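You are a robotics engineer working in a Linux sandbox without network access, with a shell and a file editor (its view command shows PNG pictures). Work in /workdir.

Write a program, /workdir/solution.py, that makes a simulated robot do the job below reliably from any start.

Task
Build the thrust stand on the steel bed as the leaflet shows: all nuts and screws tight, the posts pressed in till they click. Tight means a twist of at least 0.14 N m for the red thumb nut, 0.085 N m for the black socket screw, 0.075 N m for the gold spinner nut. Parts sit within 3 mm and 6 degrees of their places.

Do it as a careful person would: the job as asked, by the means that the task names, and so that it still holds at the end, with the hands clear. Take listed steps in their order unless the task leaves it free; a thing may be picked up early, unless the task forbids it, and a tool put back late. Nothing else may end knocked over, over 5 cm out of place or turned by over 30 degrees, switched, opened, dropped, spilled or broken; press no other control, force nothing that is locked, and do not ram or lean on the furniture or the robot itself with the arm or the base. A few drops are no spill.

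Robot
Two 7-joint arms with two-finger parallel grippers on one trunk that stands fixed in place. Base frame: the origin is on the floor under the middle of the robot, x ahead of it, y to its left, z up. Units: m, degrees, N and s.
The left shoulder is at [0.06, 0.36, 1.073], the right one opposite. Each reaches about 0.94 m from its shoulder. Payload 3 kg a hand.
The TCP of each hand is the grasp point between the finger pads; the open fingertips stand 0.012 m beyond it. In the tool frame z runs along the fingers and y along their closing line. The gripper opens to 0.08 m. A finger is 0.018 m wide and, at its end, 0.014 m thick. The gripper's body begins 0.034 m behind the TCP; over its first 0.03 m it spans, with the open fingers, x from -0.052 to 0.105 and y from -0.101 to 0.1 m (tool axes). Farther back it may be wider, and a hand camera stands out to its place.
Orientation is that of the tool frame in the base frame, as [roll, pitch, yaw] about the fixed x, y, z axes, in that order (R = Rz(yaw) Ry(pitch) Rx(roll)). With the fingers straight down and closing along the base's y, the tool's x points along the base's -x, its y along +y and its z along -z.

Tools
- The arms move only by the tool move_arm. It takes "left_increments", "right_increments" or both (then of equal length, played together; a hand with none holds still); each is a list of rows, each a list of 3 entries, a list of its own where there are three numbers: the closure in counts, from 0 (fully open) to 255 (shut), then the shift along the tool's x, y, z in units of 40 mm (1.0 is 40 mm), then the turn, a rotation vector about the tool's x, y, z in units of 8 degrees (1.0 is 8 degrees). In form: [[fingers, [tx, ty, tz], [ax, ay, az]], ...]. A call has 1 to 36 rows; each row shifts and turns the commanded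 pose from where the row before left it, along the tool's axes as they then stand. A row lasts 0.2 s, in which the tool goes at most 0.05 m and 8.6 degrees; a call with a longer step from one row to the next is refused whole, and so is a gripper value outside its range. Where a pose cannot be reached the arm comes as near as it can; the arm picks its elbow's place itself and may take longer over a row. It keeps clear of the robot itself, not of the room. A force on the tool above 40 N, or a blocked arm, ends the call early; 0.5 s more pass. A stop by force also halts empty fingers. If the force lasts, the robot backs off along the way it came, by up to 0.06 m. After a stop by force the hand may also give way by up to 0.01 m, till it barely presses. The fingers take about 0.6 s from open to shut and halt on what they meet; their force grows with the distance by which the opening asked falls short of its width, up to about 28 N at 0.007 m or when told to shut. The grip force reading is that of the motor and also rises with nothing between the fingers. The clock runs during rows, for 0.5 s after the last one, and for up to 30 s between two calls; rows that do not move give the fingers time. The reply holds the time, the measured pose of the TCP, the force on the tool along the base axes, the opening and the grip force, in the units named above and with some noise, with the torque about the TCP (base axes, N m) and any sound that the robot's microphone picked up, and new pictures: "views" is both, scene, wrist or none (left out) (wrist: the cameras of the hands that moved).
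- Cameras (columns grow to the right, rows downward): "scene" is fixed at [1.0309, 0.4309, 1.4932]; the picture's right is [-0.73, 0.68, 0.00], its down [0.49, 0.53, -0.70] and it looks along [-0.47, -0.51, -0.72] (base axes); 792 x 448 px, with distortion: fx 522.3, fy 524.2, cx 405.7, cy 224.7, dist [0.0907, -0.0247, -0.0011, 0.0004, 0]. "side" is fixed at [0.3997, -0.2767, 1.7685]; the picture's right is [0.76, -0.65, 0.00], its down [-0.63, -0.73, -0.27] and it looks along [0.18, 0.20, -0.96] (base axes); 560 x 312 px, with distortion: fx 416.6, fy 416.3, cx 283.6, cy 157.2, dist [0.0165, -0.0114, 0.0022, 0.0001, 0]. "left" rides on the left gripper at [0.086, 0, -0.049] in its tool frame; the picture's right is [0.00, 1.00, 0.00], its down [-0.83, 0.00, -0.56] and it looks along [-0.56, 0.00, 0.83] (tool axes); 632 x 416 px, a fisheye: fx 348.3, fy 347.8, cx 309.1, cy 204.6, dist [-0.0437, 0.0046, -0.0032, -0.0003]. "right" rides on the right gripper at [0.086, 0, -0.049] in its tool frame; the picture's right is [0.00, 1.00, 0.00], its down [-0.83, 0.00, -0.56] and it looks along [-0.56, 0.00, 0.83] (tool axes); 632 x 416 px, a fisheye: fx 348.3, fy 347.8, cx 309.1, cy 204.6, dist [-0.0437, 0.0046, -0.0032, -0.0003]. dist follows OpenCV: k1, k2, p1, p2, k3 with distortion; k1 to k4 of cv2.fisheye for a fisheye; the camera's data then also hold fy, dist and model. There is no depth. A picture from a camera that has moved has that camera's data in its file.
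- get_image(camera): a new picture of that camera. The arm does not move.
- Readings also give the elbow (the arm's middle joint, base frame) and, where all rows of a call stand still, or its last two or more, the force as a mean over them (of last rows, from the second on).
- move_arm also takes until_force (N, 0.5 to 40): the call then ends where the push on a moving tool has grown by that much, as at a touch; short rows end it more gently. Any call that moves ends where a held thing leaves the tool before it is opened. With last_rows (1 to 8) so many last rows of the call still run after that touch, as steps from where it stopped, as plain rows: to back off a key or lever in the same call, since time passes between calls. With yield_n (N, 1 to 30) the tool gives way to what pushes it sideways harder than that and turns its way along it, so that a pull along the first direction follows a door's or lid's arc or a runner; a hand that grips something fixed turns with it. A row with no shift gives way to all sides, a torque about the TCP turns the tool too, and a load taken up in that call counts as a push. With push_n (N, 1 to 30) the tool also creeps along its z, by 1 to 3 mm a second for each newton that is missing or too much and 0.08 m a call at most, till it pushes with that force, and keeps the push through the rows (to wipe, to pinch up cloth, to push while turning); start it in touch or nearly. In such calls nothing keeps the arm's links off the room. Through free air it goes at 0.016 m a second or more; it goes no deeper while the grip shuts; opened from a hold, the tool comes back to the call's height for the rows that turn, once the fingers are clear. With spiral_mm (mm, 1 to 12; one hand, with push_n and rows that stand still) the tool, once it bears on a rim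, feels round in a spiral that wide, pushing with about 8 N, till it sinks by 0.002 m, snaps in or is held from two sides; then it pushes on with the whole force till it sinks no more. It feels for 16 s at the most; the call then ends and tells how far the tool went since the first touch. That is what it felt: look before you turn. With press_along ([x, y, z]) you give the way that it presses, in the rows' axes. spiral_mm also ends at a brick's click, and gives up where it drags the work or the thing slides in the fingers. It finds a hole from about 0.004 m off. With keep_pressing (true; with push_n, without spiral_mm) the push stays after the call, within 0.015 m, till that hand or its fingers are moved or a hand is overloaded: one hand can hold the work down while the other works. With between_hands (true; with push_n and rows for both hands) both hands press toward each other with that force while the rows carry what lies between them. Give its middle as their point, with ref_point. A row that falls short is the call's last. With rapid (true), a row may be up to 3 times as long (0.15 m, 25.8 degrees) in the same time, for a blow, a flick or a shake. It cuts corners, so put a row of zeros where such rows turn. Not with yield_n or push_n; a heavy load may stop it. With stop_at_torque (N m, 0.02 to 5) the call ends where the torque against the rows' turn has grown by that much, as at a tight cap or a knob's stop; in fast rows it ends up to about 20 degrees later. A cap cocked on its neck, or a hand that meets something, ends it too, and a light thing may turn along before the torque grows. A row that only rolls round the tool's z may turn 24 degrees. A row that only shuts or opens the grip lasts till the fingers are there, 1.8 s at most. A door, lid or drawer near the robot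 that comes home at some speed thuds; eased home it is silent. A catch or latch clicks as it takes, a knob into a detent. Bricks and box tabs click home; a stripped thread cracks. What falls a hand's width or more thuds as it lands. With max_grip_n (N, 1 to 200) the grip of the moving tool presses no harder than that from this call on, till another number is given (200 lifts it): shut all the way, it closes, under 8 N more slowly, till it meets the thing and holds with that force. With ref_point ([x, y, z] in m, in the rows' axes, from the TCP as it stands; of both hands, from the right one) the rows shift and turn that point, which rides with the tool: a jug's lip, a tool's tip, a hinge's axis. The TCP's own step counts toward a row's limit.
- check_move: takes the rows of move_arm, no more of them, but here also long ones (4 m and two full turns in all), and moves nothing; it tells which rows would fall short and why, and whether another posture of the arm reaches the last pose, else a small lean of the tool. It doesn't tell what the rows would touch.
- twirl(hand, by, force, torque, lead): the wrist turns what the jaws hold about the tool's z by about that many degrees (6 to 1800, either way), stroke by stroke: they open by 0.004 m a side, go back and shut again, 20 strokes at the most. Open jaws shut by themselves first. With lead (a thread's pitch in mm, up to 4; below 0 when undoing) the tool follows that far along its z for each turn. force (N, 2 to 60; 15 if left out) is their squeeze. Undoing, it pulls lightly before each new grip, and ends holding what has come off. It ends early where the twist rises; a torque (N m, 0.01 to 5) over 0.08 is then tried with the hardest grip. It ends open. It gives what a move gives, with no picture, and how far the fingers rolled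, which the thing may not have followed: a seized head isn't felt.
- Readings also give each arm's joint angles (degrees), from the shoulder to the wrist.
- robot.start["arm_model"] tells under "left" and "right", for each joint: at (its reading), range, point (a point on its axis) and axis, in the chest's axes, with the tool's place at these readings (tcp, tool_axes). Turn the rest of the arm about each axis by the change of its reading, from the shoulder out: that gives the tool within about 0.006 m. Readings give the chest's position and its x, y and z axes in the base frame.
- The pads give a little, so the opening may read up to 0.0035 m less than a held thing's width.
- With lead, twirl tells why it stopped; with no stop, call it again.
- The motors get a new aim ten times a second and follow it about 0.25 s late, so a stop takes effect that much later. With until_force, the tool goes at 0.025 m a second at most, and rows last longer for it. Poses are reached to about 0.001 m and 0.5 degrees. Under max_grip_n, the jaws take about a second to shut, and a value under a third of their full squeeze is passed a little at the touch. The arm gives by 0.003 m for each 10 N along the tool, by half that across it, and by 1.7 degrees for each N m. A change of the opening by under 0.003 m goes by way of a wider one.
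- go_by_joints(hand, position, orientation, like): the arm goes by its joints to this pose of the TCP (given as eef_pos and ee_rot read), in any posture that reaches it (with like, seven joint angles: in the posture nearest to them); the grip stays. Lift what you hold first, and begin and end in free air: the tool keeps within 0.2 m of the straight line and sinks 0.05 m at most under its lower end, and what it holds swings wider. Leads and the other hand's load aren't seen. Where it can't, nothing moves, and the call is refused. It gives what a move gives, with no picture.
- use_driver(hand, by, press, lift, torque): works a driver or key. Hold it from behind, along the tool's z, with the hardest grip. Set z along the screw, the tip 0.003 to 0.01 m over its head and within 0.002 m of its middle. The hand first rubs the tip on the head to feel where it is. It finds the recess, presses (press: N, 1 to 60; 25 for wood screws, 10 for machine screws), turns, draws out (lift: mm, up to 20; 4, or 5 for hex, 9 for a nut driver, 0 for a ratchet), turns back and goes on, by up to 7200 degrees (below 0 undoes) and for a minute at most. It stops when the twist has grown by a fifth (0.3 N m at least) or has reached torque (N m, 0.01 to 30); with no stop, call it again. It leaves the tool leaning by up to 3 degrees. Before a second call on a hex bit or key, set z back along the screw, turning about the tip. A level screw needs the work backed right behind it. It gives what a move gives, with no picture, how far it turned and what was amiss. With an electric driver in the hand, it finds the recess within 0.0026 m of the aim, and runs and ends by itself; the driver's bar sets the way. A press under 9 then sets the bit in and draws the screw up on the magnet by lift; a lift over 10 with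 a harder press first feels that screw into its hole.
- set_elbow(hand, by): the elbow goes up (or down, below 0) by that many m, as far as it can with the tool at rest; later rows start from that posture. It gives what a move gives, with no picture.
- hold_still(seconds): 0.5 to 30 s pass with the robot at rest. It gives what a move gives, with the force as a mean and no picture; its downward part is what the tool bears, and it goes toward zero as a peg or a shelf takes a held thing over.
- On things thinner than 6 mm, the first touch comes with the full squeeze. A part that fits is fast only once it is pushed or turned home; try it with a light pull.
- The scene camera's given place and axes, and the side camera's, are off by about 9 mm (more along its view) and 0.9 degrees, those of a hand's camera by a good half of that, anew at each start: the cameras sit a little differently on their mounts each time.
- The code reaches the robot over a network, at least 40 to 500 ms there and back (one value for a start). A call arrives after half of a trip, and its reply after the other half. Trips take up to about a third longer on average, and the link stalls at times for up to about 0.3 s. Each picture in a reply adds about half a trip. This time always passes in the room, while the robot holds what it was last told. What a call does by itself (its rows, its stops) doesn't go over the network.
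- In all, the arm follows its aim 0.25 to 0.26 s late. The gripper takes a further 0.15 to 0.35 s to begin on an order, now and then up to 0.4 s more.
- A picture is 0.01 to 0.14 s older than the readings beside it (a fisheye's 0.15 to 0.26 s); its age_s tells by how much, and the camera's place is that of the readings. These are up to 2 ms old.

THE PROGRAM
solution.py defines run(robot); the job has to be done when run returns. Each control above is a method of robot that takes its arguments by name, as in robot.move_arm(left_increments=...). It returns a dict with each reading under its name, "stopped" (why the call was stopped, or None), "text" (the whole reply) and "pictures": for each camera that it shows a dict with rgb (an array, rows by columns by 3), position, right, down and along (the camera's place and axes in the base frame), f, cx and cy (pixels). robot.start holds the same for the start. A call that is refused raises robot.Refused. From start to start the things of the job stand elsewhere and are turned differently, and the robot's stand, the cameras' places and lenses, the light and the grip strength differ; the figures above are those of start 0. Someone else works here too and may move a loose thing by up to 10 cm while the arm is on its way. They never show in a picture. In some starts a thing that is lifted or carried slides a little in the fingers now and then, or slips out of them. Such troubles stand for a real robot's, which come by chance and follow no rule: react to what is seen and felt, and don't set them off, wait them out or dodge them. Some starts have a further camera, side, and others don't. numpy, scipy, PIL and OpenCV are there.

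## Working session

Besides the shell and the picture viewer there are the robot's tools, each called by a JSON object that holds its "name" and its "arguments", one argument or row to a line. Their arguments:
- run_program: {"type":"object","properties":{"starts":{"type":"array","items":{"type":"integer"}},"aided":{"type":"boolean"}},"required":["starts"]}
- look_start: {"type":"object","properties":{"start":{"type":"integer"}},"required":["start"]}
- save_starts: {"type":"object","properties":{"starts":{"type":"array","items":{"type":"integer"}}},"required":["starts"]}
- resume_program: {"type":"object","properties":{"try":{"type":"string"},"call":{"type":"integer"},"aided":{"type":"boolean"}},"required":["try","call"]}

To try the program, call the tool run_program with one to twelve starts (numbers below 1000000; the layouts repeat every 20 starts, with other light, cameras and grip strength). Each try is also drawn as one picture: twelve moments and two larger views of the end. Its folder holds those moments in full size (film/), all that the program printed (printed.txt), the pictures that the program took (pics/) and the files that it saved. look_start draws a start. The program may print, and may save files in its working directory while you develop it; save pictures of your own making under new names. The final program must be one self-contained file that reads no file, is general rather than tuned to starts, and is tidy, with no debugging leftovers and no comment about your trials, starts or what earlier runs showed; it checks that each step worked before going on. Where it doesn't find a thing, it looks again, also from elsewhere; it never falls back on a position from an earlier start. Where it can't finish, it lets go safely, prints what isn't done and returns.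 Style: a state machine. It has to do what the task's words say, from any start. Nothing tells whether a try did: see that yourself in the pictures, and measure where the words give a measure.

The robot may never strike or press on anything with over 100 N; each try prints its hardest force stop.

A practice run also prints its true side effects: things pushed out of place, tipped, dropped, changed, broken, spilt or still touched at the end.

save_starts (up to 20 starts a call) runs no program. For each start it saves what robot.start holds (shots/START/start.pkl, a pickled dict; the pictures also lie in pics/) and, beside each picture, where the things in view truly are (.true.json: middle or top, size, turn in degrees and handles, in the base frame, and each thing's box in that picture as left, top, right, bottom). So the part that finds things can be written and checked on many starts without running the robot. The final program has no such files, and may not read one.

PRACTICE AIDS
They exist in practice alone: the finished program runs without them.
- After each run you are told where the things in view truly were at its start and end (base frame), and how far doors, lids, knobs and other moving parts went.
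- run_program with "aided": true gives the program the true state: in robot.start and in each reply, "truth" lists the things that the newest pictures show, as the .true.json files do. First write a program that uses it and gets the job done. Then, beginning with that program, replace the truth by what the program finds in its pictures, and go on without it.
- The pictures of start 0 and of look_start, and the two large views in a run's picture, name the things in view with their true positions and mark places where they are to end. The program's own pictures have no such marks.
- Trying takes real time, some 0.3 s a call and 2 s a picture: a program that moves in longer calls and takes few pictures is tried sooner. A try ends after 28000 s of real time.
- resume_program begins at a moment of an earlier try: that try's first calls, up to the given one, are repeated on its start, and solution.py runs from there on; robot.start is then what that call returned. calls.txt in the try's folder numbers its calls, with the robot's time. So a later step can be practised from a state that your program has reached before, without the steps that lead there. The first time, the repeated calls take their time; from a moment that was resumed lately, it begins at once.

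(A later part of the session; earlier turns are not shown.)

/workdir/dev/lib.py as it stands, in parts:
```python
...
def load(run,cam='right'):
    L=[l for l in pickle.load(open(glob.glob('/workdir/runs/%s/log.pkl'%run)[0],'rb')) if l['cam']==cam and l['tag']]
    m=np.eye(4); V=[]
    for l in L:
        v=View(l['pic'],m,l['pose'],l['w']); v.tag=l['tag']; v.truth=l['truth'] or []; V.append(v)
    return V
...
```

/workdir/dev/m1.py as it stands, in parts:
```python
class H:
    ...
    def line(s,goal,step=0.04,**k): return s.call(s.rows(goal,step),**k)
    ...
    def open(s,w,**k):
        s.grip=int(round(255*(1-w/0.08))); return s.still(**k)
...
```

```bash
cd /workdir/dev; cat build.sh tap.py tail.py hook_early.py lg.sh lib.py
```

```text
#!/bin/bash
# build.sh            -> plain program;  build.sh dev [extra.py] -> with logging tail
cd /workdir/dev
cat p[0-9]*.py > ../solution.py
if [ "$1" = dev ]; then cat tap.py tail.py $2 >> ../solution.py; fi
python3 -m py_compile ../solution.py && wc -l ../solution.py
import time as _t, pickle as _pk
class Tap:
    """development only: logs every call"""
    def __init__(s,r):
        s._r=r; s.start=r.start; s.Refused=r.Refused; s._f=open('log.txt','w'); s._n=0; s._t0=_t.time()
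    def __getattr__(s,name):
        fn=getattr(s._r,name)
        def call(**k):
            s._n+=1
            d={a:(('%d rows g%d'%(len(b),b[-1][0])) if a.endswith('increments') else b) for a,b in k.items()}
            try: rep=fn(**k)
            except s._r.Refused as e:
                s._f.write('#%d %s %s REFUSED %s\n'%(s._n,name,d,e)); s._f.flush(); raise
            h=k.get('hand') or ('left' if 'left_increments' in k and 'right_increments' not in k else 'right')
            known=('clock','left_','right_','chest','left joints','right joints','taken')
            extra=[l for l in rep['text'].split('\n') if not l.startswith(known)]
            st=''
            if h+'_eef_pos' in rep:
                st='q%s '%[round(x) for x in rep[h+'_joint angles']]+'t%.1f p%s r%s F%s M%s w%.4f gf%.1f'%(rep['clock'],rep[h+'_eef_pos'],rep[h+'_ee_rot'],rep[h+'_contact_force'],rep[h+'_moment'],rep[h+'_gripper_width'],rep[h+'_finger_force'])
            s._f.write('#%d [%.0f] %s %s %s %s %s\n'%(s._n,_t.time()-s._t0,name,d,st,('STOP '+str(rep['stopped'])) if rep.get('stopped') else '',' | '.join(extra))); s._f.flush()
            s.last=rep
            return rep
        return call

# ---- development logging
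import sys as _sys, traceback as _tb
PICS=[]; CUR={'b':None,'state':'','truth':[]}
_NM={'spacer':'block','load cell':'cell','thumb nut':'thumb','spinner nut':'spinner'}
_OR={'block':(0,0,6),'cell':(-53.5,0,13.25),'thumb':(0,0,7),'motor':(0,0,24),'screw':(0,0,9),'driver':(0,0,71.5),'propeller':(0,0,4.5),'spinner':(0,0,11),'post':(0,0,38),'guard ring':(6.75,0,8),'bed':(-30,0,18)}
def say(*a):
    CUR['f'].write(' '.join(str(x) for x in a)+'\n'); CUR['f'].flush()
def _ps(P): return 'None' if P is None else '(%.1f,%.1f,%.1f y%.1f l%.1f)'%(*(P[:3,3]*1e3),yaw_of(P),lean_of(P))
def _err(shape,P):
    k=[k for k in KINDS.values() if k.shape is shape]
    if not k or P is None: return ''
    n=_NM.get(k[0].name,k[0].name)
    if n not in _OR: return k[0].name
    c=apply(P,np.array(_OR[n] if n!='guard ring' else (0,0,8))*MM)
    T=[t for t in CUR['truth'] if n in t['name']]
    if not T: return n
    def cen(t): return np.array(t['centre'])-(apply(turn('z',t['yaw']),(6.75*MM,0,0)) if n=='guard ring' else 0)
    t=min(T,key=lambda t:np.linalg.norm(cen(t)-c))
    return '%s err(%.1f,%.1f,%.1f) yaw%.1f truelean%d'%(n,*((c-cen(t))*1e3),wrap(yaw_of(P)-t['yaw'],k[0].period) if k[0].period else 0,t['tilt'])
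def _wrap_look():
    old=Hand.look
    def look(s):
        v=old(s); rep=s.robot.last; CUR['truth']=rep.get('truth') or []
        pic=dict(rep['pictures'][s.side]); pic['rgb']=cv2.imencode('.png',np.asarray(pic['rgb']))[1]
        b=CUR['b']
        _pk.dump(dict(n=s.robot._n,tag='%s %s'%(CUR['state'],b.step.part if b.step else ''),pic=pic,pose=s.pose.copy(),w=s.opening,truth=CUR['truth'],mount=s.mount.copy(),
            things=[(t.kind.name,t.pose) for t in b.bench.things],load=(s.load.kind.name,s.hold,s.grasp.contact) if s.load else None,height=b.bench.height),CUR['p']); CUR['p'].flush()
        return v
    Hand.look=look
    g=globals()
    oldf=g['fit_in_fingers']
    def fif(shape,pose,view,contact):
        sc,P=oldf(shape,pose,view,contact); d=pose_twist(inverse(pose)@P)
        say('    #%d in hand %.2f moved(%.1f,%.1f,%.1f) turned %.1f'%(CUR['r']._n,sc,*((apply(P,shape.centre)-apply(pose,shape.centre))*1e3),angle_between(P,pose)),_err(shape,P)); return sc,P
    g['fit_in_fingers']=fif
    olds=g['settle_on']
    def so(kind,pose,views,bl,span):
        sc,P=olds(kind,pose,views,bl,span)
        if _sys._getframe(1).f_code.co_name!='detect': say('    #%d settle %.2f'%(CUR['r']._n,sc),_ps(P),_err(kind.shape,P))
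        return sc,P
    g['settle_on']=so
    oldp=g['plan_grasp']
    def pg(bench,hand,thing,*a,**k):
        t=_t.process_time(); G=oldp(bench,hand,thing,*a,**k)
        say('    grasp',None if G is None else '%s tool%s contact%s open%.0f'%(hand.side,_ps(thing.pose@inverse(G.hold)@turn('y',180)),(G.contact*1e3).round(1),G.opening*1e3),'cpu%.1f'%(_t.process_time()-t)); return G
    g['plan_grasp']=pg
    oldh=Builder.fit_in_holder
    def fh(s,kind,pose,views,skip=None):
        sc,P=oldh(s,kind,pose,views,skip)
        if skip is not None: say('    #%d holder %.2f'%(CUR['r']._n,sc),_ps(P),'rel',_ps(inverse(s.place(s.step))@P) if CUR['state']!='grip' else '',_err(kind.shape,P))
        return sc,P
    Builder.fit_in_holder=fh
    oldc=Builder.candidates
    def cand(s,kind,views,area):
        F=oldc(s,kind,views,area); say('    #%d candidates'%CUR['r']._n,*['%.2f%s'%(sc,_ps(P)) for sc,P in F[:3]]); return F
    Builder.candidates=cand
    olde=Builder.examine
    def ex(s,thing,pose):
        sc,P=olde(s,thing,pose); say('    #%d examine %.2f'%(CUR['r']._n,sc),_ps(P),_err(thing.kind.shape,P)); return sc,P
    Builder.examine=ex
    for st in State:
        if st is State.DONE: continue
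        def mk(name,fn):
            def w(s):
                CUR['state']=name; r=CUR['r']
                say('#%d t%.0f cpu%.0f %s %s sb%.1f'%(r._n,r.last['clock'],_t.process_time()-CUR['t0'],name.upper(),s.step.part if s.step else '',s.setbacks))
                try: out=fn(s)
                except Trouble as e: say('  !! #%d'%r._n,type(e).__name__,e); raise
                if name=='survey':
                    say('    mount',(pose_twist(s.right.mount)*[1e3,1e3,1e3,57.3,57.3,57.3]).round(2),'mat',np.round(s.bench.mat,3).tolist())
                    for t in s.bench.things: say('     ',t.kind.name,_ps(t.pose))
                if CUR.get('hook'): out=CUR['hook'](s,name,out) or out
                return out
            return w
        setattr(Builder,st.name.lower(),mk(st.name.lower(),getattr(Builder,st.name.lower())))
_wrap_look()
def run(robot):
    CUR['f']=open('out.txt','w'); CUR['p']=open('pics.pk','wb'); CUR['t0']=_t.process_time()
    CUR['r']=r=Tap(robot); r.last=robot.start
    CUR['b']=b=Builder(r)
    try: b.run()
    except Exception: say(_tb.format_exc()); print('CRASH',_tb.format_exc()[-400:])
    say('END t%.0f cpu%.0f'%(r.last['clock'],_t.process_time()-CUR['t0']))
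def _hook(b,name,out):
    if name=='check' and b.step.part=='load cell' or CUR['r'].last['clock']>420: return State.DONE
CUR['hook']=_hook
#!/bin/bash
# compact log view: lg.sh run from to
sed -n "${2:-1},${3:-\$}p" /workdir/runs/$1*/log.txt | sed -e "s/'right_increments': //; s/'left_increments': /L /; s/'hand': 'right', //; s/'position.*'like': [^]]*]//; s/move_arm //; s/the commanded pose is now the measured one//; s/'//g; s/, /,/g" | cut -c1-${4:-420}
# dev: loads the parts of the program into this namespace + helpers
import glob,os,pickle,time
_d=os.path.dirname(os.path.abspath(__file__))
for _f in sorted(glob.glob(_d+'/p[0-9]*.py')): exec(compile(open(_f).read(),_f,'exec'))
from sheet import sheet
np.set_printoptions(precision=2,suppress=True,linewidth=200)
def load(run,cam='right'):
    L=[l for l in pickle.load(open(glob.glob('/workdir/runs/%s/log.pkl'%run)[0],'rb')) if l['cam']==cam and l['tag']]
    m=np.eye(4); V=[]
    for l in L:
        v=View(l['pic'],m,l['pose'],l['w']); v.tag=l['tag']; v.truth=l['truth'] or []; V.append(v)
    return V
def overlay(items,view,size=330,pad=14,gamma=0.75,blockers=(),dots=True):
    ls=[Outline(s,p,view,blockers) for s,p in items]
    px=np.vstack([l.pixels for l in ls])
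    if not len(px): return np.zeros((size,size,3),np.uint8)
    c=(px.min(0)+px.max(0))/2; h=np.ptp(px,axis=0).max()/2+pad; k=size/2/h
    A=np.array([[k,0,size/2-k*c[0]],[0,k,size/2-k*c[1]]])
    im=cv2.warpAffine(view.rgb,A,(size,size),flags=cv2.INTER_CUBIC); im=(255*(im/255.)**gamma).astype(np.uint8)
    if dots:
      for p in px@A[:,:2].T+A[:,2]: cv2.circle(im,tuple(np.round(p*16).astype(int).tolist()),12,(255,255,0),-1,cv2.LINE_AA,4)
    return im
def show_twist(T): t=pose_twist(T); return np.append(t[:3]*1e3,np.degrees(t[3:]))
ORIGIN={'block':(0,0,6),'cell':(-53.5,0,13.25),'thumb':(0,0,7),'motor':(0,0,24),'screw':(0,0,9),'driver':(0,0,71.5),'propeller':(0,0,4.5),'spinner':(0,0,11),'post':(0,0,38),'guard ring':(6.75,0,8),'bed':(-30,0,18)}
def true_poses(truth,name):
    return [flat(*t['centre'],t['yaw'])@shift(*(-np.array(ORIGIN[name])*MM)) for t in truth if name in t['name']]
def loadc(run,s):
    V=load('%s_start%d'%(run,s)); m,P=pickle.load(open(_d+'/cal%d.pk'%s,'rb')); V[0].mount[:]=m; return V,P
SH={'block':SPACER,'cell':CELL,'thumb':THUMB_NUT,'motor':MOTOR,'screw':SCREW,'driver':DRIVER,'propeller':PROPELLER,'spinner':SPINNER,'post':POST,'guard ring':RING}
```

```bash
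cd /workdir/dev; ./build.sh dev hook_early.py; ls /workdir/runs | tail -5
```

```text
1960 ../solution.py
011_start111
011_start31
011_start51
011_start71
011_start91
```

{"name": "run_program", "arguments": {
  "starts": [1,2,3,11],
  "aided": true
}}

```text
start 1: the program ran to its end; ended at 196 s after 83 calls; force stops 0; side effects: none; picture: runs/012_start1/film.png
truly, at the start (base frame, m): brass spacer block middle [0.457, 0.052, 0.746], turned 97.0 degrees; load cell middle [0.47, -0.129, 0.753], turned 95.0 degrees; mounted motor middle [0.471, -0.32, 0.764], turned 42.0 degrees; pink propeller middle [0.678, -0.377, 0.757], turned -78.0 degrees; guard ring middle [0.664, 0.164, 0.748], turned 5.0 degrees; red thumb nut middle [0.754, 0.008, 0.747], turned 48.0 degrees; red thumb nut middle [0.632, 0.041, 0.747], turned 24.0 degrees; black socket screw middle [0.517, -0.505, 0.749], turned 45.0 degrees; black socket screw middle [0.771, -0.265, 0.749], turned 125.0 degrees; guard post middle [0.54, 0.135, 0.784], turned -90.0 degrees; guard post middle [0.54, 0.09, 0.784], turned -90.0 degrees; guard post middle [0.54, 0.045, 0.784], turned -90.0 degrees; gold spinner nut middle [0.41, -0.25, 0.751], turned -141.0 degrees; blue hex driver middle [0.558, -0.427, 0.815], turned -90.0 degrees; boxed receiver middle [0.563, 0.32, 0.748], turned -170.0 degrees; steel bed middle [0.638, -0.145, 0.768], turned -90.0 degrees
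truly, at the end (base frame, m): brass spacer block middle [0.638, -0.07, 0.756], turned 90.0 degrees; load cell middle [0.638, -0.121, 0.775], turned -89.0 degrees; mounted motor middle [0.471, -0.32, 0.764], turned 42.0 degrees; pink propeller middle [0.678, -0.377, 0.757], turned -78.0 degrees; guard ring middle [0.664, 0.164, 0.748], turned 5.0 degrees; red thumb nut middle [0.754, 0.008, 0.747], turned 48.0 degrees; red thumb nut middle [0.632, 0.041, 0.747], turned 24.0 degrees; black socket screw middle [0.517, -0.505, 0.749], turned 45.0 degrees; black socket screw middle [0.771, -0.265, 0.749], turned 125.0 degrees; guard post middle [0.54, 0.135, 0.784], turned -90.0 degrees; guard post middle [0.54, 0.09, 0.784], turned -90.0 degrees; guard post middle [0.54, 0.045, 0.784], turned -90.0 degrees; gold spinner nut middle [0.41, -0.25, 0.751], turned -141.0 degrees; steel bed middle [0.638, -0.145, 0.768], turned -90.0 degrees; leaflet middle [0.896, -0.155, 0.873], turned -90.0 degrees; blue hex driver middle [0.558, -0.427, 0.815], turned -90.0 degrees
truly, parts that move: teal mailer front wall turns from 90 (shut) to 0 (open) degrees: 0 at the start, 0 to 0 on the way, 0 at the end; teal mailer right inner wall turns from 90 (shut) to 0 (open) degrees: -0 at the start, -0 to -0 on the way, -0 at the end

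start 2: the program ran to its end; ended at 177 s after 79 calls; force stops 0; side effects: none; picture: runs/012_start2/film.png
truly, at the start (base frame, m): brass spacer block middle [0.502, -0.104, 0.746], turned -23.0 degrees; load cell middle [0.44, -0.326, 0.753], turned -78.0 degrees; mounted motor middle [0.612, -0.427, 0.764], turned 99.0 degrees; pink propeller middle [0.678, -0.477, 0.757], turned -78.0 degrees; guard ring middle [0.679, 0.019, 0.748], turned 145.0 degrees; red thumb nut middle [0.435, 0.085, 0.747], turned -79.0 degrees; red thumb nut middle [0.454, 0.022, 0.747], turned 8.0 degrees; black socket screw middle [0.756, -0.514, 0.749], turned -147.0 degrees; black socket screw middle [0.747, -0.129, 0.749], turned -96.0 degrees; guard post middle [0.54, 0.035, 0.784], turned -90.0 degrees; guard post middle [0.54, -0.01, 0.784], turned -90.0 degrees; guard post middle [0.54, -0.055, 0.784], turned -90.0 degrees; gold spinner nut middle [0.526, -0.366, 0.751], turned 128.0 degrees; blue hex driver middle [0.558, -0.527, 0.815], turned -90.0 degrees; boxed receiver middle [0.563, 0.22, 0.748], turned -170.0 degrees; steel bed middle [0.638, -0.244, 0.768], turned -90.0 degrees
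truly, at the end (base frame, m): brass spacer block middle [0.636, -0.169, 0.756], turned -90.0 degrees; load cell middle [0.637, -0.222, 0.775], turned -89.0 degrees; mounted motor middle [0.612, -0.427, 0.764], turned 99.0 degrees; pink propeller middle [0.678, -0.477, 0.757], turned -78.0 degrees; guard ring middle [0.679, 0.019, 0.748], turned 145.0 degrees; red thumb nut middle [0.435, 0.085, 0.747], turned -79.0 degrees; red thumb nut middle [0.454, 0.022, 0.747], turned 8.0 degrees; black socket screw middle [0.756, -0.514, 0.749], turned -147.0 degrees; black socket screw middle [0.747, -0.129, 0.749], turned -96.0 degrees; guard post middle [0.54, 0.035, 0.784], turned -90.0 degrees; guard post middle [0.54, -0.01, 0.784], turned -90.0 degrees; guard post middle [0.54, -0.055, 0.784], turned -90.0 degrees; gold spinner nut middle [0.526, -0.366, 0.751], turned 128.0 degrees; steel bed middle [0.637, -0.245, 0.768], turned -90.0 degrees; leaflet middle [0.922, -0.267, 0.873], turned -96.0 degrees; blue hex driver middle [0.558, -0.527, 0.815], turned -90.0 degrees
truly, parts that move: teal mailer left front ear turns from 90 (shut) to 0 (open) degrees: -0 at the start, -0 to -0 on the way, -0 at the end; teal mailer right inner wall turns from 90 (shut) to 0 (open) degrees: -0 at the start, -0 to -0 on the way, -0 at the end

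start 3: the program ran to its end; ended at 160 s after 70 calls; force stops 0; side effects: none; picture: runs/012_start3/film.png
truly, at the start (base frame, m): brass spacer block middle [0.497, -0.118, 0.746], turned -100.0 degrees; load cell middle [0.533, -0.266, 0.753], turned -89.0 degrees; mounted motor middle [0.503, -0.46, 0.764], turned 95.0 degrees; pink propeller middle [0.728, -0.427, 0.757], turned -78.0 degrees; guard ring middle [0.739, 0.103, 0.748], turned -21.0 degrees; red thumb nut middle [0.525, 0.035, 0.747], turned -84.0 degrees; red thumb nut middle [0.601, 0.166, 0.747], turned -74.0 degrees; black socket screw middle [0.527, -0.05, 0.749], turned 43.0 degrees; black socket screw middle [0.458, -0.364, 0.749], turned -142.0 degrees; guard post middle [0.59, 0.085, 0.784], turned -90.0 degrees; guard post middle [0.59, 0.04, 0.784], turned -90.0 degrees; guard post middle [0.59, -0.005, 0.784], turned -90.0 degrees; gold spinner nut middle [0.466, -0.233, 0.751], turned 28.0 degrees; blue hex driver middle [0.608, -0.477, 0.815], turned -90.0 degrees; boxed receiver middle [0.613, 0.27, 0.748], turned -170.0 degrees; steel bed middle [0.688, -0.195, 0.768], turned -90.0 degrees
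truly, at the end (base frame, m): brass spacer block middle [0.688, -0.12, 0.756], turned -90.0 degrees; load cell middle [0.689, -0.172, 0.775], turned -89.0 degrees; mounted motor middle [0.503, -0.46, 0.764], turned 95.0 degrees; pink propeller middle [0.728, -0.427, 0.757], turned -78.0 degrees; guard ring middle [0.739, 0.103, 0.748], turned -21.0 degrees; red thumb nut middle [0.525, 0.035, 0.747], turned -84.0 degrees; red thumb nut middle [0.601, 0.166, 0.747], turned -74.0 degrees; black socket screw middle [0.527, -0.05, 0.749], turned 43.0 degrees; black socket screw middle [0.458, -0.364, 0.749], turned -142.0 degrees; guard post middle [0.59, 0.085, 0.784], turned -90.0 degrees; guard post middle [0.59, 0.04, 0.784], turned -90.0 degrees; guard post middle [0.59, -0.005, 0.784], turned -90.0 degrees; gold spinner nut middle [0.466, -0.233, 0.751], turned 28.0 degrees; steel bed middle [0.688, -0.195, 0.768], turned -90.0 degrees; leaflet middle [0.954, -0.278, 0.873], turned -96.0 degrees; blue hex driver middle [0.608, -0.477, 0.815], turned -90.0 degrees
truly, parts that move: teal mailer right inner wall turns from 90 (shut) to 0 (open) degrees: -0 at the start, -0 to -0 on the way, -0 at the end

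start 11: the program ran to its end; ended at 173 s after 80 calls; force stops 0; side effects: none; picture: runs/012_start11/film.png
truly, at the start (base frame, m): brass spacer block middle [0.396, -0.057, 0.746], turned -111.0 degrees; load cell middle [0.33, -0.17, 0.753], turned 81.0 degrees; mounted motor middle [0.342, -0.37, 0.764], turned -121.0 degrees; pink propeller middle [0.578, -0.377, 0.757], turned -78.0 degrees; guard ring middle [0.573, 0.118, 0.748], turned 16.0 degrees; red thumb nut middle [0.423, -0.182, 0.747], turned -84.0 degrees; red thumb nut middle [0.381, 0.057, 0.747], turned 19.0 degrees; black socket screw middle [0.515, -0.422, 0.749], turned -112.0 degrees; black socket screw middle [0.409, -0.34, 0.749], turned 85.0 degrees; guard post middle [0.44, 0.135, 0.784], turned -90.0 degrees; guard post middle [0.44, 0.09, 0.784], turned -90.0 degrees; guard post middle [0.44, 0.045, 0.784], turned -90.0 degrees; gold spinner nut middle [0.63, -0.32, 0.751], turned 87.0 degrees; blue hex driver middle [0.458, -0.427, 0.815], turned -90.0 degrees; leaflet middle [0.791, -0.228, 0.873], turned -94.0 degrees; steel bed middle [0.538, -0.145, 0.768], turned -90.0 degrees
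truly, at the end (base frame, m): brass spacer block middle [0.538, -0.069, 0.756], turned -90.0 degrees; load cell middle [0.538, -0.122, 0.775], turned -89.0 degrees; mounted motor middle [0.342, -0.37, 0.764], turned -121.0 degrees; pink propeller middle [0.578, -0.377, 0.757], turned -78.0 degrees; guard ring middle [0.573, 0.118, 0.748], turned 16.0 degrees; red thumb nut middle [0.423, -0.182, 0.747], turned -84.0 degrees; red thumb nut middle [0.381, 0.057, 0.747], turned 19.0 degrees; black socket screw middle [0.515, -0.422, 0.749], turned -112.0 degrees; black socket screw middle [0.409, -0.34, 0.749], turned 85.0 degrees; guard post middle [0.44, 0.135, 0.784], turned -90.0 degrees; guard post middle [0.44, 0.09, 0.784], turned -90.0 degrees; guard post middle [0.44, 0.045, 0.784], turned -90.0 degrees; gold spinner nut middle [0.63, -0.32, 0.751], turned 87.0 degrees; steel bed middle [0.538, -0.145, 0.768], turned -90.0 degrees; leaflet middle [0.791, -0.228, 0.873], turned -94.0 degrees; blue hex driver middle [0.458, -0.427, 0.815], turned -90.0 degrees
truly, parts that move: teal mailer right inner wall turns from 90 (shut) to 0 (open) degrees: -0 at the start, -0 to -0 on the way, -0 at the end; teal mailer front wall turns from 90 (shut) to 0 (open) degrees: 0 at the start, 0 to 0 on the way, 0 at the end
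```

```bash
cd /workdir/runs; for s in 1 2 3 11; do echo "== $s"; cat 012_start$s/out.txt | cut -c1-200; done
```

```text
== 1
#0 t0 cpu0 PREPARE  sb0.0
#4 t10 cpu1 SURVEY  sb0.0
    mount [ 0.56 -0.79 -1.91  0.11  0.14 -0.22] mat [[0.402, 0.958], [-0.505, 0.211]]
      bed (637.6,-175.1,749.8 y-90.0 l0.0)
      leaflet (799.4,-156.1,739.8 y0.3 l0.0)
      driver stand (557.8,-426.4,739.8 y-89.8 l0.0)
      rack (539.9,90.2,739.8 y89.3 l0.0)
      driver (557.8,-426.4,743.8 y-89.8 l0.0)
      post (539.4,45.2,745.8 y89.3 l0.0)
      post (539.9,90.2,745.8 y89.3 l0.0)
      post (540.5,135.2,745.8 y89.3 l0.0)
      guard ring (657.8,163.2,739.8 y4.8 l0.0)
      load cell (464.2,-75.6,739.8 y95.2 l0.0)
      motor (471.0,-320.3,739.8 y41.7 l0.0)
      spacer (456.6,51.9,739.8 y96.4 l0.0)
      propeller (677.4,-377.1,752.8 y102.1 l0.0)
      thumb nut (753.4,7.7,739.8 y-0.0 l0.0)
      thumb nut (631.4,41.4,739.8 y-0.0 l0.0)
      spinner nut (410.3,-250.5,739.8 y-0.0 l0.0)
      screw (770.6,-265.5,739.8 y-0.0 l0.0)
      screw (516.2,-505.1,739.8 y-0.0 l0.0)
      propeller stand (677.6,-378.0,739.8 y88.5 l0.0)
#33 t88 cpu21 NEXT_STEP  sb0.0
#33 t88 cpu21 GRIP spacer sb0.0
    grasp right tool(456.6,51.9,756.8 y6.4 l0.0) contact[0. 0. 7.] open80 cpu0.2
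    #35 settle 0.71 (456.6,52.1,739.8 y96.4 l0.0) block err(-0.4,0.1,-0.2) yaw-0.6 truelean0
    grasp right tool(456.6,52.1,756.8 y6.4 l0.0) contact[0. 0. 7.] open80 cpu0.2
    #44 in hand 0.80 moved(0.1,0.0,0.0) turned 0.1 block err(-0.6,-0.5,0.2) yaw0.4 truelean0
#44 t108 cpu21 CARRY spacer sb0.0
    #46 in hand 0.83 moved(0.2,0.2,0.1) turned 0.1 block err(0.1,0.3,0.0) yaw0.2 truelean0
#46 t112 cpu22 SET_IN spacer sb0.0
#56 t145 cpu22 CHECK spacer sb0.0
    #57 holder 0.83 (637.6,-69.5,749.6 y90.2 l0.6) rel (-0.1,-0.1,-0.2 y-179.7 l0.6) block err(-0.5,0.6,-0.4) yaw0.2 truelean0
#57 t146 cpu22 NEXT_STEP spacer sb0.0
#57 t146 cpu22 GRIP load cell sb0.0
    grasp right tool(469.0,-128.6,754.8 y95.2 l5.0) contact[0. 0. 4.] open40 cpu0.1
    #59 settle 0.80 (464.6,-75.5,739.8 y95.2 l0.0) cell err(-0.6,0.2,0.1) yaw0.2 truelean0
    grasp right tool(469.3,-128.5,754.8 y95.2 l5.0) contact[0. 0. 4.] open40 cpu0.1
    #69 in hand 0.75 moved(-0.2,0.0,-0.0) turned 0.3 cell err(-0.4,-0.0,0.2) yaw-0.0 truelean0
#69 t164 cpu22 CARRY load cell sb0.0
    #73 in hand 0.74 moved(-0.1,0.5,0.1) turned 0.1 cell err(0.2,0.7,-0.2) yaw-0.1 truelean0
#73 t176 cpu22 SET_IN load cell sb0.0
#82 t195 cpu23 CHECK load cell sb0.0
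    #83 holder 0.74 (638.3,-174.8,761.7 y-89.4 l1.1) rel (-0.3,0.7,-0.1 y0.7 l1.1) cell err(-0.1,-0.3,0.1) yaw-0.4 truelean0
END t196 cpu23
== 2
#0 t0 cpu0 PREPARE  sb0.0
#5 t13 cpu1 SURVEY  sb0.0
    mount [-1.05  1.69 -1.37 -0.65  0.12 -0.08] mat [[0.402, 0.95], [-0.603, 0.115]]
      bed (637.4,-274.7,749.2 y-90.0 l0.0)
      leaflet (824.8,-256.5,739.2 y-6.5 l0.0)
      driver stand (557.8,-526.2,739.2 y-89.9 l0.0)
      rack (541.2,-9.5,739.2 y89.9 l0.0)
      driver (557.8,-526.2,743.2 y-89.9 l0.0)
      post (541.1,-54.5,745.2 y89.9 l0.0)
      post (541.2,-9.5,745.2 y89.9 l0.0)
      post (541.2,35.5,745.2 y89.9 l0.0)
      guard ring (683.7,15.2,739.2 y24.6 l0.0)
      load cell (450.8,-377.9,739.2 y-77.7 l0.0)
      motor (611.1,-426.8,739.2 y98.4 l0.0)
      spacer (501.0,-104.0,739.2 y156.7 l0.0)
      propeller (677.3,-476.6,752.2 y102.2 l0.0)
      thumb nut (453.6,22.1,739.2 y-0.0 l0.0)
      thumb nut (435.2,85.5,739.2 y-0.0 l0.0)
      spinner nut (525.8,-366.4,739.2 y-0.0 l0.0)
      screw (755.3,-513.5,739.2 y-0.0 l0.0)
      screw (746.4,-128.9,739.2 y-0.0 l0.0)
      propeller stand (677.6,-477.6,739.2 y89.0 l0.0)
#32 t84 cpu19 NEXT_STEP  sb0.0
#32 t84 cpu19 GRIP spacer sb0.0
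    grasp right tool(499.4,-107.7,757.2 y66.7 l0.0) contact[-4.  0.  8.] open80 cpu0.4
    #34 settle 0.59 (501.3,-103.8,739.2 y156.6 l0.0) block err(-0.7,0.2,-0.8) yaw-0.4 truelean0
    grasp right tool(499.7,-107.4,757.2 y66.6 l0.0) contact[-4.  0.  8.] open80 cpu0.4
    #41 in hand 0.82 moved(-0.1,0.1,0.3) turned 0.2 block err(-0.6,0.7,-0.5) yaw-0.3 truelean0
#41 t100 cpu20 CARRY spacer sb0.0
    #43 in hand 0.84 moved(-0.4,-0.0,-0.6) turned 0.1 block err(0.3,-0.0,-1.7) yaw0.1 truelean0
#43 t106 cpu20 SET_IN spacer sb0.0
#52 t137 cpu20 CHECK spacer sb0.0
    #53 holder 0.73 (637.3,-169.2,747.2 y89.9 l1.8) rel (0.1,-0.2,-1.9 y180.0 l1.8) block err(1.1,-0.2,-2.8) yaw-0.1 truelean0
#53 t138 cpu20 NEXT_STEP spacer sb0.0
#53 t138 cpu20 GRIP load cell sb0.0
    grasp right tool(439.5,-326.3,754.1 y-77.7 l10.0) contact[0. 0. 4.] open40 cpu0.1
    #56 settle 0.74 (450.9,-378.1,739.2 y-77.7 l0.0) cell err(-0.5,0.2,-0.6) yaw0.3 truelean0
    grasp right tool(439.7,-326.5,754.1 y-77.7 l10.0) contact[0. 0. 4.] open40 cpu0.1
    #66 in hand 0.79 moved(0.0,-0.2,0.1) turned 0.2 cell err(-0.3,-0.2,-1.0) yaw0.3 truelean0
#66 t157 cpu21 CARRY load cell sb0.0
    #68 in hand 0.74 moved(-0.1,-0.1,0.1) turned 0.1 cell err(0.0,0.4,-0.5) yaw-0.1 truelean0
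#68 t161 cpu21 SET_IN load cell sb0.0
#78 t176 cpu21 CHECK load cell sb0.0
    #79 holder 0.74 (637.7,-274.5,761.0 y-89.5 l1.3) rel (-0.2,0.3,-0.2 y0.6 l1.3) cell err(-0.1,1.0,-0.5) yaw-0.5 truelean0
END t177 cpu21
== 3
#0 t0 cpu0 PREPARE  sb0.0
#4 t11 cpu1 SURVEY  sb0.0
    mount [ 0.46  4.06  7.4   0.06  0.27 -0.1 ] mat [[0.454, 1.006], [-0.553, 0.161]]
      bed (688.0,-224.9,749.6 y-90.0 l0.0)
      leaflet (857.1,-267.6,739.6 y-6.1 l0.0)
      driver stand (608.4,-476.6,739.6 y-89.9 l0.0)
      rack (590.0,40.3,739.6 y89.9 l0.0)
      driver (608.4,-476.6,743.6 y-89.9 l0.0)
      post (590.0,-4.7,745.6 y89.9 l0.0)
      post (590.0,40.3,745.6 y89.9 l0.0)
      post (590.1,85.3,745.6 y89.9 l0.0)
      guard ring (732.8,105.7,739.6 y98.6 l0.0)
      load cell (534.2,-320.0,739.6 y-89.2 l0.0)
      motor (503.7,-460.0,739.6 y94.6 l0.0)
      spacer (497.4,-118.1,739.6 y79.9 l0.0)
      propeller (727.8,-426.9,752.6 y102.0 l0.0)
      thumb nut (525.1,34.6,739.6 y0.0 l0.0)
      thumb nut (600.9,166.0,739.6 y0.0 l0.0)
      spinner nut (465.7,-232.3,739.6 y0.0 l0.0)
      screw (458.6,-363.8,739.6 y0.0 l0.0)
      screw (526.8,-50.1,739.6 y0.0 l0.0)
      propeller stand (727.2,-426.2,739.6 y90.5 l0.0)
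#31 t89 cpu19 NEXT_STEP  sb0.0
#31 t89 cpu19 GRIP spacer sb0.0
    grasp right tool(497.4,-118.1,759.1 y79.9 l0.0) contact[0.  0.  9.5] open40 cpu0.1
    #33 settle 0.75 (497.3,-117.6,739.6 y79.9 l0.0) block err(0.3,0.4,-0.4) yaw-0.1 truelean0
    grasp right tool(497.3,-117.6,759.1 y79.9 l0.0) contact[0.  0.  9.5] open40 cpu0.1
    #40 in hand 0.81 moved(-0.4,-0.1,-0.0) turned 0.2 block err(0.1,0.7,-0.4) yaw-0.1 truelean0
#40 t106 cpu19 CARRY spacer sb0.0
    #42 in hand 0.80 moved(0.5,0.3,0.4) turned 0.1 block err(0.6,-0.2,-0.5) yaw-0.1 truelean1
#42 t110 cpu20 SET_IN spacer sb0.0
#48 t124 cpu20 CHECK spacer sb0.0
    #49 holder 0.73 (687.8,-119.5,749.6 y90.2 l0.5) rel (0.1,-0.1,0.0 y-179.8 l0.5) block err(-0.2,0.5,-0.4) yaw0.2 truelean0
#49 t124 cpu20 NEXT_STEP spacer sb0.0
#49 t124 cpu20 GRIP load cell sb0.0
    grasp right tool(533.5,-266.5,754.6 y90.8 l0.0) contact[0. 0. 4.] open40 cpu0.0
    #51 settle 0.81 (533.9,-319.7,739.6 y-89.3 l0.0) cell err(0.2,-0.2,-0.2) yaw-0.3 truelean0
    grasp right tool(533.2,-266.2,754.6 y90.7 l0.0) contact[0. 0. 4.] open40 cpu0.0
    #57 in hand 0.81 moved(-0.2,-0.3,0.2) turned 0.1 cell err(-0.3,0.0,-0.6) yaw-0.4 truelean0
#57 t138 cpu20 CARRY load cell sb0.0
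    #59 in hand 0.83 moved(0.1,0.4,-0.1) turned 0.1 cell err(-0.5,0.4,-0.5) yaw0.1 truelean0
#59 t142 cpu20 SET_IN load cell sb0.0
#69 t159 cpu21 CHECK load cell sb0.0
    #70 holder 0.79 (688.7,-224.9,761.7 y-89.4 l1.2) rel (0.0,0.7,0.2 y0.5 l1.2) cell err(-0.6,0.5,0.1) yaw-0.4 truelean0
END t160 cpu21
== 11
#0 t0 cpu0 PREPARE  sb0.0
#4 t10 cpu1 SURVEY  sb0.0
    mount [ 3.13  3.2  -0.44 -0.03  0.37 -0.03] mat [[0.303, 0.853], [-0.508, 0.208]]
      bed (538.0,-175.0,749.4 y-90.0 l0.0)
      leaflet (694.3,-223.5,739.4 y-3.5 l0.0)
      driver stand (458.3,-426.3,739.4 y-89.7 l0.0)
      rack (440.4,89.9,739.4 y89.7 l0.0)
      driver (458.3,-426.3,743.4 y-89.7 l0.0)
      post (440.1,44.9,745.4 y89.7 l0.0)
      post (440.4,89.9,745.4 y89.7 l0.0)
      post (440.6,134.9,745.4 y89.7 l0.0)
      guard ring (567.0,115.7,739.4 y16.3 l0.0)
      load cell (338.8,-117.8,739.4 y80.9 l0.0)
      motor (342.0,-369.6,739.4 y58.9 l0.0)
      spacer (395.9,-57.1,739.4 y68.8 l0.0)
      propeller (577.8,-376.9,752.4 y102.0 l0.0)
      thumb nut (380.5,56.9,739.4 y-0.0 l0.0)
      thumb nut (422.5,-182.0,739.4 y-0.0 l0.0)
      spinner nut (629.5,-319.8,739.4 y-0.0 l0.0)
      screw (408.6,-340.3,739.4 y-0.0 l0.0)
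      screw None
      propeller stand (577.7,-377.7,739.4 y89.6 l0.0)
#33 t87 cpu19 NEXT_STEP  sb0.0
#33 t87 cpu19 GRIP spacer sb0.0
    grasp right tool(395.9,-57.1,758.9 y68.8 l0.0) contact[0.  0.  9.5] open40 cpu0.1
    #36 settle 0.72 (395.9,-56.6,739.4 y68.8 l0.0) block err(-0.1,0.4,-0.6) yaw-0.2 truelean0
    grasp right tool(395.9,-56.6,758.9 y68.8 l0.0) contact[0.  0.  9.5] open40 cpu0.1
    #42 in hand 0.68 moved(-0.0,0.3,0.0) turned 0.1 block err(-0.5,-0.2,-0.1) yaw-0.2 truelean0
#42 t103 cpu20 CARRY spacer sb0.0
    #44 in hand 0.68 moved(0.2,0.3,-0.3) turned 0.1 block err(0.4,0.0,-0.3) yaw-0.3 truelean0
#44 t106 cpu20 SET_IN spacer sb0.0
#53 t121 cpu20 CHECK spacer sb0.0
    #54 holder 0.74 (538.0,-69.2,749.7 y89.9 l0.7) rel (-0.3,0.1,0.3 y179.9 l0.7) block err(0.1,-0.2,-0.3) yaw-0.1 truelean0
#54 t122 cpu20 NEXT_STEP spacer sb0.0
#54 t122 cpu20 GRIP load cell sb0.0
    grasp right tool(330.5,-169.9,754.3 y80.9 l10.0) contact[0. 0. 4.] open40 cpu0.2
    #56 settle 0.81 (339.0,-117.3,739.4 y80.9 l0.0) cell err(0.5,-0.1,-0.3) yaw-0.1 truelean0
    grasp right tool(330.7,-169.5,754.3 y80.9 l10.0) contact[0. 0. 4.] open40 cpu0.2
    #66 in hand 0.72 moved(-0.1,-0.6,-0.0) turned 0.2 cell err(0.0,0.1,-0.9) yaw-0.1 truelean0
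#66 t138 cpu21 CARRY load cell sb0.0
    #69 in hand 0.74 moved(0.0,-0.3,0.2) turned 0.0 cell err(-0.3,-0.5,-0.9) yaw0.1 truelean0
#69 t148 cpu21 SET_IN load cell sb0.0
#79 t172 cpu21 CHECK load cell sb0.0
    #80 holder 0.72 (538.8,-175.3,761.4 y-89.4 l1.4) rel (0.3,0.9,-0.0 y0.7 l1.4) cell err(0.5,0.1,-0.1) yaw-0.4 truelean0
END t173 cpu21
```

```bash
cd /workdir/dev; ./lg.sh 012_start1/ 33 83 330
```

```text
sed: can't read /workdir/runs/012_start1/*/log.txt: No such file or directory
```

```bash
cd /workdir/dev; cat > lg.sh <<'E'
#!/bin/bash
# compact log view: lg.sh RUN_startS from to width
sed -n "${2:-1},${3:-\$}p" /workdir/runs/$1/log.txt | sed -e "s/'right_increments': //; s/'left_increments': /L /; s/'hand': 'right', //; s/'position.*'like': [^]]*]//; s/move_arm //; s/the commanded pose is now the measured one//; s/'//g; s/, /,/g; s/press_along: \[[^]]*\]//; s/ \[[0-9]*\] / /; s/the commanded pose lies on the rows line[^|]*//" | { if [ -z "$Q" ]; then sed -e 's/ q\[[^]]*\]//; s/ M\[[^]]*\]//'; else cat; fi; } | cut -c1-${4:-420}
E
./lg.sh 012_start1 33 83 400
```

```text
#33 {1 rows g0,views: wrist} t87.5 p[0.6271,-0.1745,0.8503] r[180.0,-15.0,-10.0] F[0.5,-0.3,0.2] w0.0800 gf0.2  
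#34 {28 rows g0} t94.4 p[0.4563,0.0522,0.8264] r[-180.0,-0.2,-173.4] F[-0.5,0.2,-0.8] w0.0800 gf0.0  
#35 {1 rows g0,views: wrist} t95.2 p[0.4565,0.0521,0.8265] r[-180.0,-0.1,-173.3] F[0.4,-1.6,0.4] w0.0800 gf0.1  
#36 {1 rows g0} t96.3 p[0.4564,0.0521,0.8265] r[-180.0,-0.2,-173.3] F[0.2,1.2,-0.3] w0.0800 gf0.1  
#37 {12 rows g0,until_force: 3.0} t99.3 p[0.4571,0.0523,0.7815] r[180.0,-0.2,-173.4] F[-0.2,0.2,-0.3] w0.0800 gf0.1  
#38 {1 rows g0} t100.1 p[0.4568,0.0524,0.7815] r[-179.8,0.2,-173.7] F[-0.7,1.4,0.0] w0.0800 gf0.1  
#39 {1 rows g0} t100.9 p[0.4561,0.0515,0.7814] r[-179.9,0.1,-173.7] F[0.3,-0.4,-0.5] w0.0800 gf0.0  
#40 {1 rows g0} t101.8 p[0.4567,0.0522,0.782] r[179.8,-0.3,-173.7] F[-0.5,-0.5,-0.7] w0.0800 gf0.0  
#41 {7 rows g0,until_force: 3.0} t103.8 p[0.4567,0.0524,0.7565] r[179.9,-0.3,-173.7] F[-0.3,-0.9,0.3] w0.0800 gf0.1  
#42 {1 rows g255} t105.5 p[0.4567,0.0523,0.7564] r[179.9,-0.3,-173.7] F[-0.4,0.8,0.1] w0.0708 gf35.0  
#43 {3 rows g255} t106.7 p[0.4564,0.0535,0.8011] r[179.9,-0.3,-173.7] F[0.0,0.0,-1.4] w0.0708 gf34.8  
#44 {1 rows g255,views: wrist} t107.5 p[0.4564,0.0535,0.8008] r[179.9,-0.3,-173.7] F[-0.4,0.0,-1.4] w0.0708 gf34.6  
#45 {12 rows g255} t110.9 p[0.638,-0.069,0.8477] r[180.0,0.0,-179.8] F[0.0,-0.4,-2.0] w0.0708 gf35.0  
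#46 {1 rows g255,views: wrist} t111.7 p[0.6379,-0.0689,0.8475] r[180.0,0.0,-179.9] F[-0.8,0.3,-1.7] w0.0708 gf35.2  
#47 {1 rows g255} t112.8 p[0.6377,-0.0698,0.847] r[180.0,0.0,-179.9] F[0.2,0.7,-2.1] w0.0708 gf35.6  
#48 {9 rows g255,until_force: 3.0} t115.2 p[0.6381,-0.0694,0.8138] r[180.0,0.0,-179.9] F[-0.9,-0.3,-0.4] w0.0708 gf35.1  
#49 {1 rows g255} t116.0 p[0.6375,-0.0692,0.8159] r[-180.0,0.0,179.6] F[0.0,0.1,-1.1] w0.0708 gf35.1  
#50 {1 rows g255} t117.0 p[0.6371,-0.0699,0.8148] r[-180.0,0.0,179.6] F[0.0,0.2,-1.5] w0.0708 gf34.7  
#51 {1 rows g255} t117.8 p[0.6372,-0.0689,0.8156] r[-179.8,0.5,-179.9] F[0.5,0.2,-1.5] w0.0708 gf34.6  
#52 {1 rows g255} t118.6 p[0.6379,-0.0703,0.815] r[-180.0,0.0,-179.9] F[0.4,0.5,-1.5] w0.0708 gf34.7  
#53 {26 rows g255,until_force: 3.0} t120.9 p[0.6377,-0.0702,0.8002] r[-180.0,0.0,-179.9] F[-0.3,0.2,-1.7] w0.0708 gf34.7 STOP stopped in row 9 (right hand): the force on the tool changed by as much as was asked; the commanded pose now lies on the rows line,as far along as the tool got stopped in row 9 (right hand): the force on the tool changed by as much as was asked; the commanded pose now lies 
#54 {4 rows g255,push_n: 7,spiral_mm: 3,} t142.2 p[0.6372,-0.0693,0.7674] r[179.9,-0.1,-179.8] F[6.2,0.1,-3.4] w0.0708 gf35.4  the right tool went since the first touch: [-0.001,0.0006,0.0009]
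#55 {1 rows g0} t143.8 p[0.6373,-0.0696,0.7675] r[179.8,-0.1,-179.9] F[0.1,-0.4,0.0] w0.0798 gf0.1  
#56 {3 rows g0} t145.0 p[0.6343,-0.0686,0.8275] r[179.8,-0.1,-179.3] F[-0.1,-0.7,-0.5] w0.0798 gf0.0  
#57 {1 rows g0,views: wrist} t145.8 p[0.6346,-0.0686,0.828] r[179.8,-0.1,-179.4] F[0.3,-0.1,0.4] w0.0798 gf0.0  
#58 {17 rows g128} t150.4 p[0.4672,-0.1288,0.8252] r[-179.9,-4.6,-84.6] F[0.9,-0.9,0.4] w0.0400 gf0.2  
#59 {1 rows g128,views: wrist} t151.2 p[0.4673,-0.1288,0.8251] r[180.0,-4.6,-84.7] F[0.5,0.2,0.1] w0.0400 gf0.1  
#60 {1 rows g128} t152.2 p[0.4673,-0.1288,0.8252] r[180.0,-4.6,-84.7] F[-0.1,0.0,0.6] w0.0400 gf0.2  
#61 {12 rows g128,until_force: 3.0} t155.2 p[0.4677,-0.1288,0.7807] r[180.0,-4.7,-84.6] F[0.0,-0.5,0.8] w0.0400 gf0.1  
#62 {1 rows g128} t156.0 p[0.4677,-0.1288,0.7807] r[180.0,-4.6,-84.7] F[0.4,0.2,0.8] w0.0400 gf0.1  
#63 {1 rows g128} t156.8 p[0.47,-0.1289,0.78] r[179.8,-5.1,-84.6] F[0.0,-0.1,0.6] w0.0400 gf0.1  
#64 {1 rows g128} t157.6 p[0.4689,-0.1286,0.7787] r[179.8,-5.1,-84.6] F[-0.4,-0.6,-0.6] w0.0400 gf0.1  
#65 {1 rows g128} t158.4 p[0.4687,-0.1286,0.7799] r[-179.8,-5.3,-85.2] F[-0.1,-0.3,-0.2] w0.0400 gf0.1  
#66 {7 rows g128,until_force: 3.0} t160.4 p[0.4692,-0.1285,0.7543] r[-179.8,-5.3,-85.2] F[0.1,-0.8,-0.3] w0.0400 gf0.1  
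#67 {1 rows g255} t161.7 p[0.4691,-0.1285,0.7544] r[-179.8,-5.3,-85.1] F[-0.8,0.8,1.3] w0.0237 gf34.7  
#68 {3 rows g255} t162.8 p[0.4697,-0.1278,0.7987] r[-179.8,-5.3,-85.2] F[0.3,-0.6,-2.7] w0.0237 gf34.9  
#69 {1 rows g255,views: wrist} t163.7 p[0.4698,-0.1277,0.7986] r[-179.8,-5.3,-85.1] F[-0.6,0.2,-1.3] w0.0237 gf34.8  
#70 {36 rows g255} t171.8 p[0.6023,-0.1212,0.8378] r[178.5,-2.1,130.1] F[-0.3,-0.4,-1.7] w0.0237 gf35.3  
#71 {6 rows g255} t173.6 p[0.6362,-0.123,0.8468] r[-180.0,-5.8,90.5] F[-0.2,0.5,-3.0] w0.0237 gf34.9  
#72 go_by_joints {} t174.9 p[0.6371,-0.122,0.8451] r[179.9,-5.2,89.9] F[0.2,-0.8,-1.9] w0.0237 gf35.3  
#73 {1 rows g255,views: wrist} t175.7 p[0.6371,-0.1221,0.8451] r[179.9,-5.2,89.9] F[0.2,-0.1,-2.1] w0.0237 gf34.4  
#74 {1 rows g255} t176.8 p[0.6371,-0.1221,0.8451] r[179.9,-5.2,89.9] F[0.2,0.4,-1.8] w0.0237 gf35.0  
#75 {9 rows g255,until_force: 3.0} t179.2 p[0.6378,-0.1208,0.8128] r[179.9,-5.2,89.9] F[0.5,-0.9,-2.1] w0.0237 gf34.7  
#76 {1 rows g255} t180.0 p[0.637,-0.1226,0.8136] r[179.9,-5.2,89.9] F[-0.5,-0.7,-2.3] w0.0237 gf35.5  
#77 {1 rows g255} t180.8 p[0.6379,-0.123,0.8126] r[180.0,-5.2,89.9] F[0.3,-0.2,-2.8] w0.0237 gf34.9  
#78 {1 rows g255} t181.6 p[0.6373,-0.1221,0.8133] r[179.9,-5.2,89.9] F[-0.3,0.3,-2.1] w0.0237 gf34.9  
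#79 {20 rows g255,until_force: 3.0} t184.8 p[0.6375,-0.1223,0.7928] r[-179.8,-5.4,90.1] F[1.0,0.6,-2.4] w0.0237 gf34.5 STOP stopped in row 13 (right hand): the force on the tool changed by as much as was asked; the commanded pose now lies on the rows line,as far along as the tool got stopped in row 13 (right hand): the force on the tool changed by as much as was asked; the commanded pose now lies 
#80 {4 rows g255,push_n: 7,spiral_mm: 3,} t192.5 p[0.6384,-0.1218,0.7763] r[179.8,-5.6,90.9] F[0.3,1.2,-1.4] w0.0237 gf34.8 STOP stopped in row 4 (right hand): it sank and bears again,or is held from two sides;  the right tool went since the first touch: [0.0008,0.0007,0.0] | stopped in row 4 (right hand): it sank and bears again,or is held from two sides; the commanded pose is now the measured on
#81 {1 rows g128} t193.5 p[0.6385,-0.1218,0.7765] r[179.7,-5.6,90.9] F[-1.0,-0.6,-0.3] w0.0400 gf0.2  
#82 {4 rows g128} t194.9 p[0.6381,-0.1223,0.8359] r[179.7,-5.6,90.9] F[-0.4,0.3,-0.2] w0.0400 gf0.0  
#83 {1 rows g128,views: wrist} t195.8 p[0.6386,-0.1219,0.8361] r[179.8,-5.6,90.9] F[0.4,-1.0,-0.6] w0.0400 gf0.1  
```

```bash
cd /workdir/dev; cat t8.py; ls /workdir/shots/0 /workdir/shots/0/pics; python3 - <<'E'
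import json
d=json.load(open('/workdir/shots/0/pics/000_scene.true.json')) if __import__('os').path.exists('/workdir/shots/0/pics/000_scene.true.json') else None
print(str(d)[:1500])
E
grep -n "layouts\|def lay" *.py old/*.py | head
```

```text
from lib import *
NM={'bed':'bed','guard ring':'guard ring','load cell':'cell','motor':'motor','spacer':'block','propeller':'propeller','thumb nut':'thumb','spinner nut':'spinner','screw':'screw'}
for s in (1,2,5):
    V,B=loadc('010',s); V=V[:6]; tr=[t for v in V for t in v.truth]
    W=Bench(); W.height=B[2,3]-0.01; c=apply(B,BED.centre); area=area_round(c,.36,.52)
    t0=time.time(); W.find_mat(V,area); print(s,'mat',(np.array(W.mat)-c[:2,None])*1e3,round(time.time()-t0,1))
    for n,k in (('bed',1),('leaflet',1),('driver stand',1),('rack',1),('guard ring',1),('load cell',1),('motor',1),('spacer',1),('propeller',1),('propeller stand',1),('thumb nut',2),('spinner nut',1),('screw',2)):
        t0=time.time(); F=W.detect(KINDS[n],V[:1] if n=='bed' else V,W.mat if n in('rack','driver stand') else area_round(W.named('propeller')[0].centre,0.04) if n=='propeller stand' else area,0.013 if n=='propeller' else 0,count=8)
        e=[]
        for sc,P in F[:k]:
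            W.add(n,P)
            e.append(round(min([distance(P,T) for T in true_poses(tr,NM[n])]+[9])*1e3,1) if n in NM else ((P[:2,3]-c[:2])*1e3).round().tolist()+[round(yaw_of(P))])
        print('  ',n,e,np.array([f[0] for f in F[:k+2]]),round(time.time()-t0,1))
/workdir/shots/0:
pics
start.pkl

/workdir/shots/0/pics:
000_left.json
000_left.png
000_left.true.json
000_right.json
000_right.png
000_right.true.json
000_scene.json
000_scene.png
000_scene.true.json
000_side.json
000_side.png
000_side.true.json
{'time_s': 0.0, 'things': [{'name': 'brass spacer block', 'centre': [0.529, 0.207, 0.746], 'size': [0.071, 0.024, 0.012], 'yaw': -75.0, 'tilt': 0, 'foot_top_z': [0.74, 0.752], 'box': [503, 295, 548, 327]}, {'name': 'load cell', 'centre': [0.584, -0.138, 0.753], 'size': [0.175, 0.024, 0.026], 'yaw': -59.0, 'tilt': 0, 'foot_top_z': [0.74, 0.767], 'box': [325, 201, 413, 235]}, {'name': 'mounted motor', 'centre': [0.581, -0.286, 0.764], 'size': [0.066, 0.032, 0.048], 'yaw': -44.0, 'tilt': 0, 'foot_top_z': [0.74, 0.788], 'box': [308, 166, 341, 190]}, {'name': 'pink propeller', 'centre': [0.778, -0.377, 0.757], 'size': [0.127, 0.018, 0.009], 'yaw': -78.0, 'tilt': 0, 'foot_top_z': [0.753, 0.762], 'box': [198, 186, 238, 216]}, {'name': 'guard ring', 'centre': [0.822, 0.13, 0.748], 'size': [0.16, 0.152, 0.016], 'yaw': 157.0, 'tilt': 0, 'foot_top_z': [0.74, 0.756], 'box': [310, 344, 415, 451]}, {'name': 'red thumb nut', 'centre': [0.617, -0.019, 0.747], 'size': [0.02, 0.02, 0.014], 'yaw': -48.0, 'tilt': 0, 'foot_top_z': [0.74, 0.754], 'box': [392, 256, 403, 268]}, {'name': 'red thumb nut', 'centre': [0.583, 0.076, 0.747], 'size': [0.02, 0.02, 0.014], 'yaw': 55.0, 'tilt': 0, 'foot_top_z': [0.74, 0.754], 'box': [441, 275, 453, 288]}, {'name': 'black socket screw', 'centre': [0.579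, -0.375, 0.749], 'size': [0.01, 0.01, 0.018], 'yaw': -90.0, 'tilt': 0, 'foot_top_z': [0.74, 0.758], 'box': [298, 157, 303, 165]}, {'name': 'black socket screw', 'centre': [0.61, -0.385, 0.749], 'size': [0.01, 0
```

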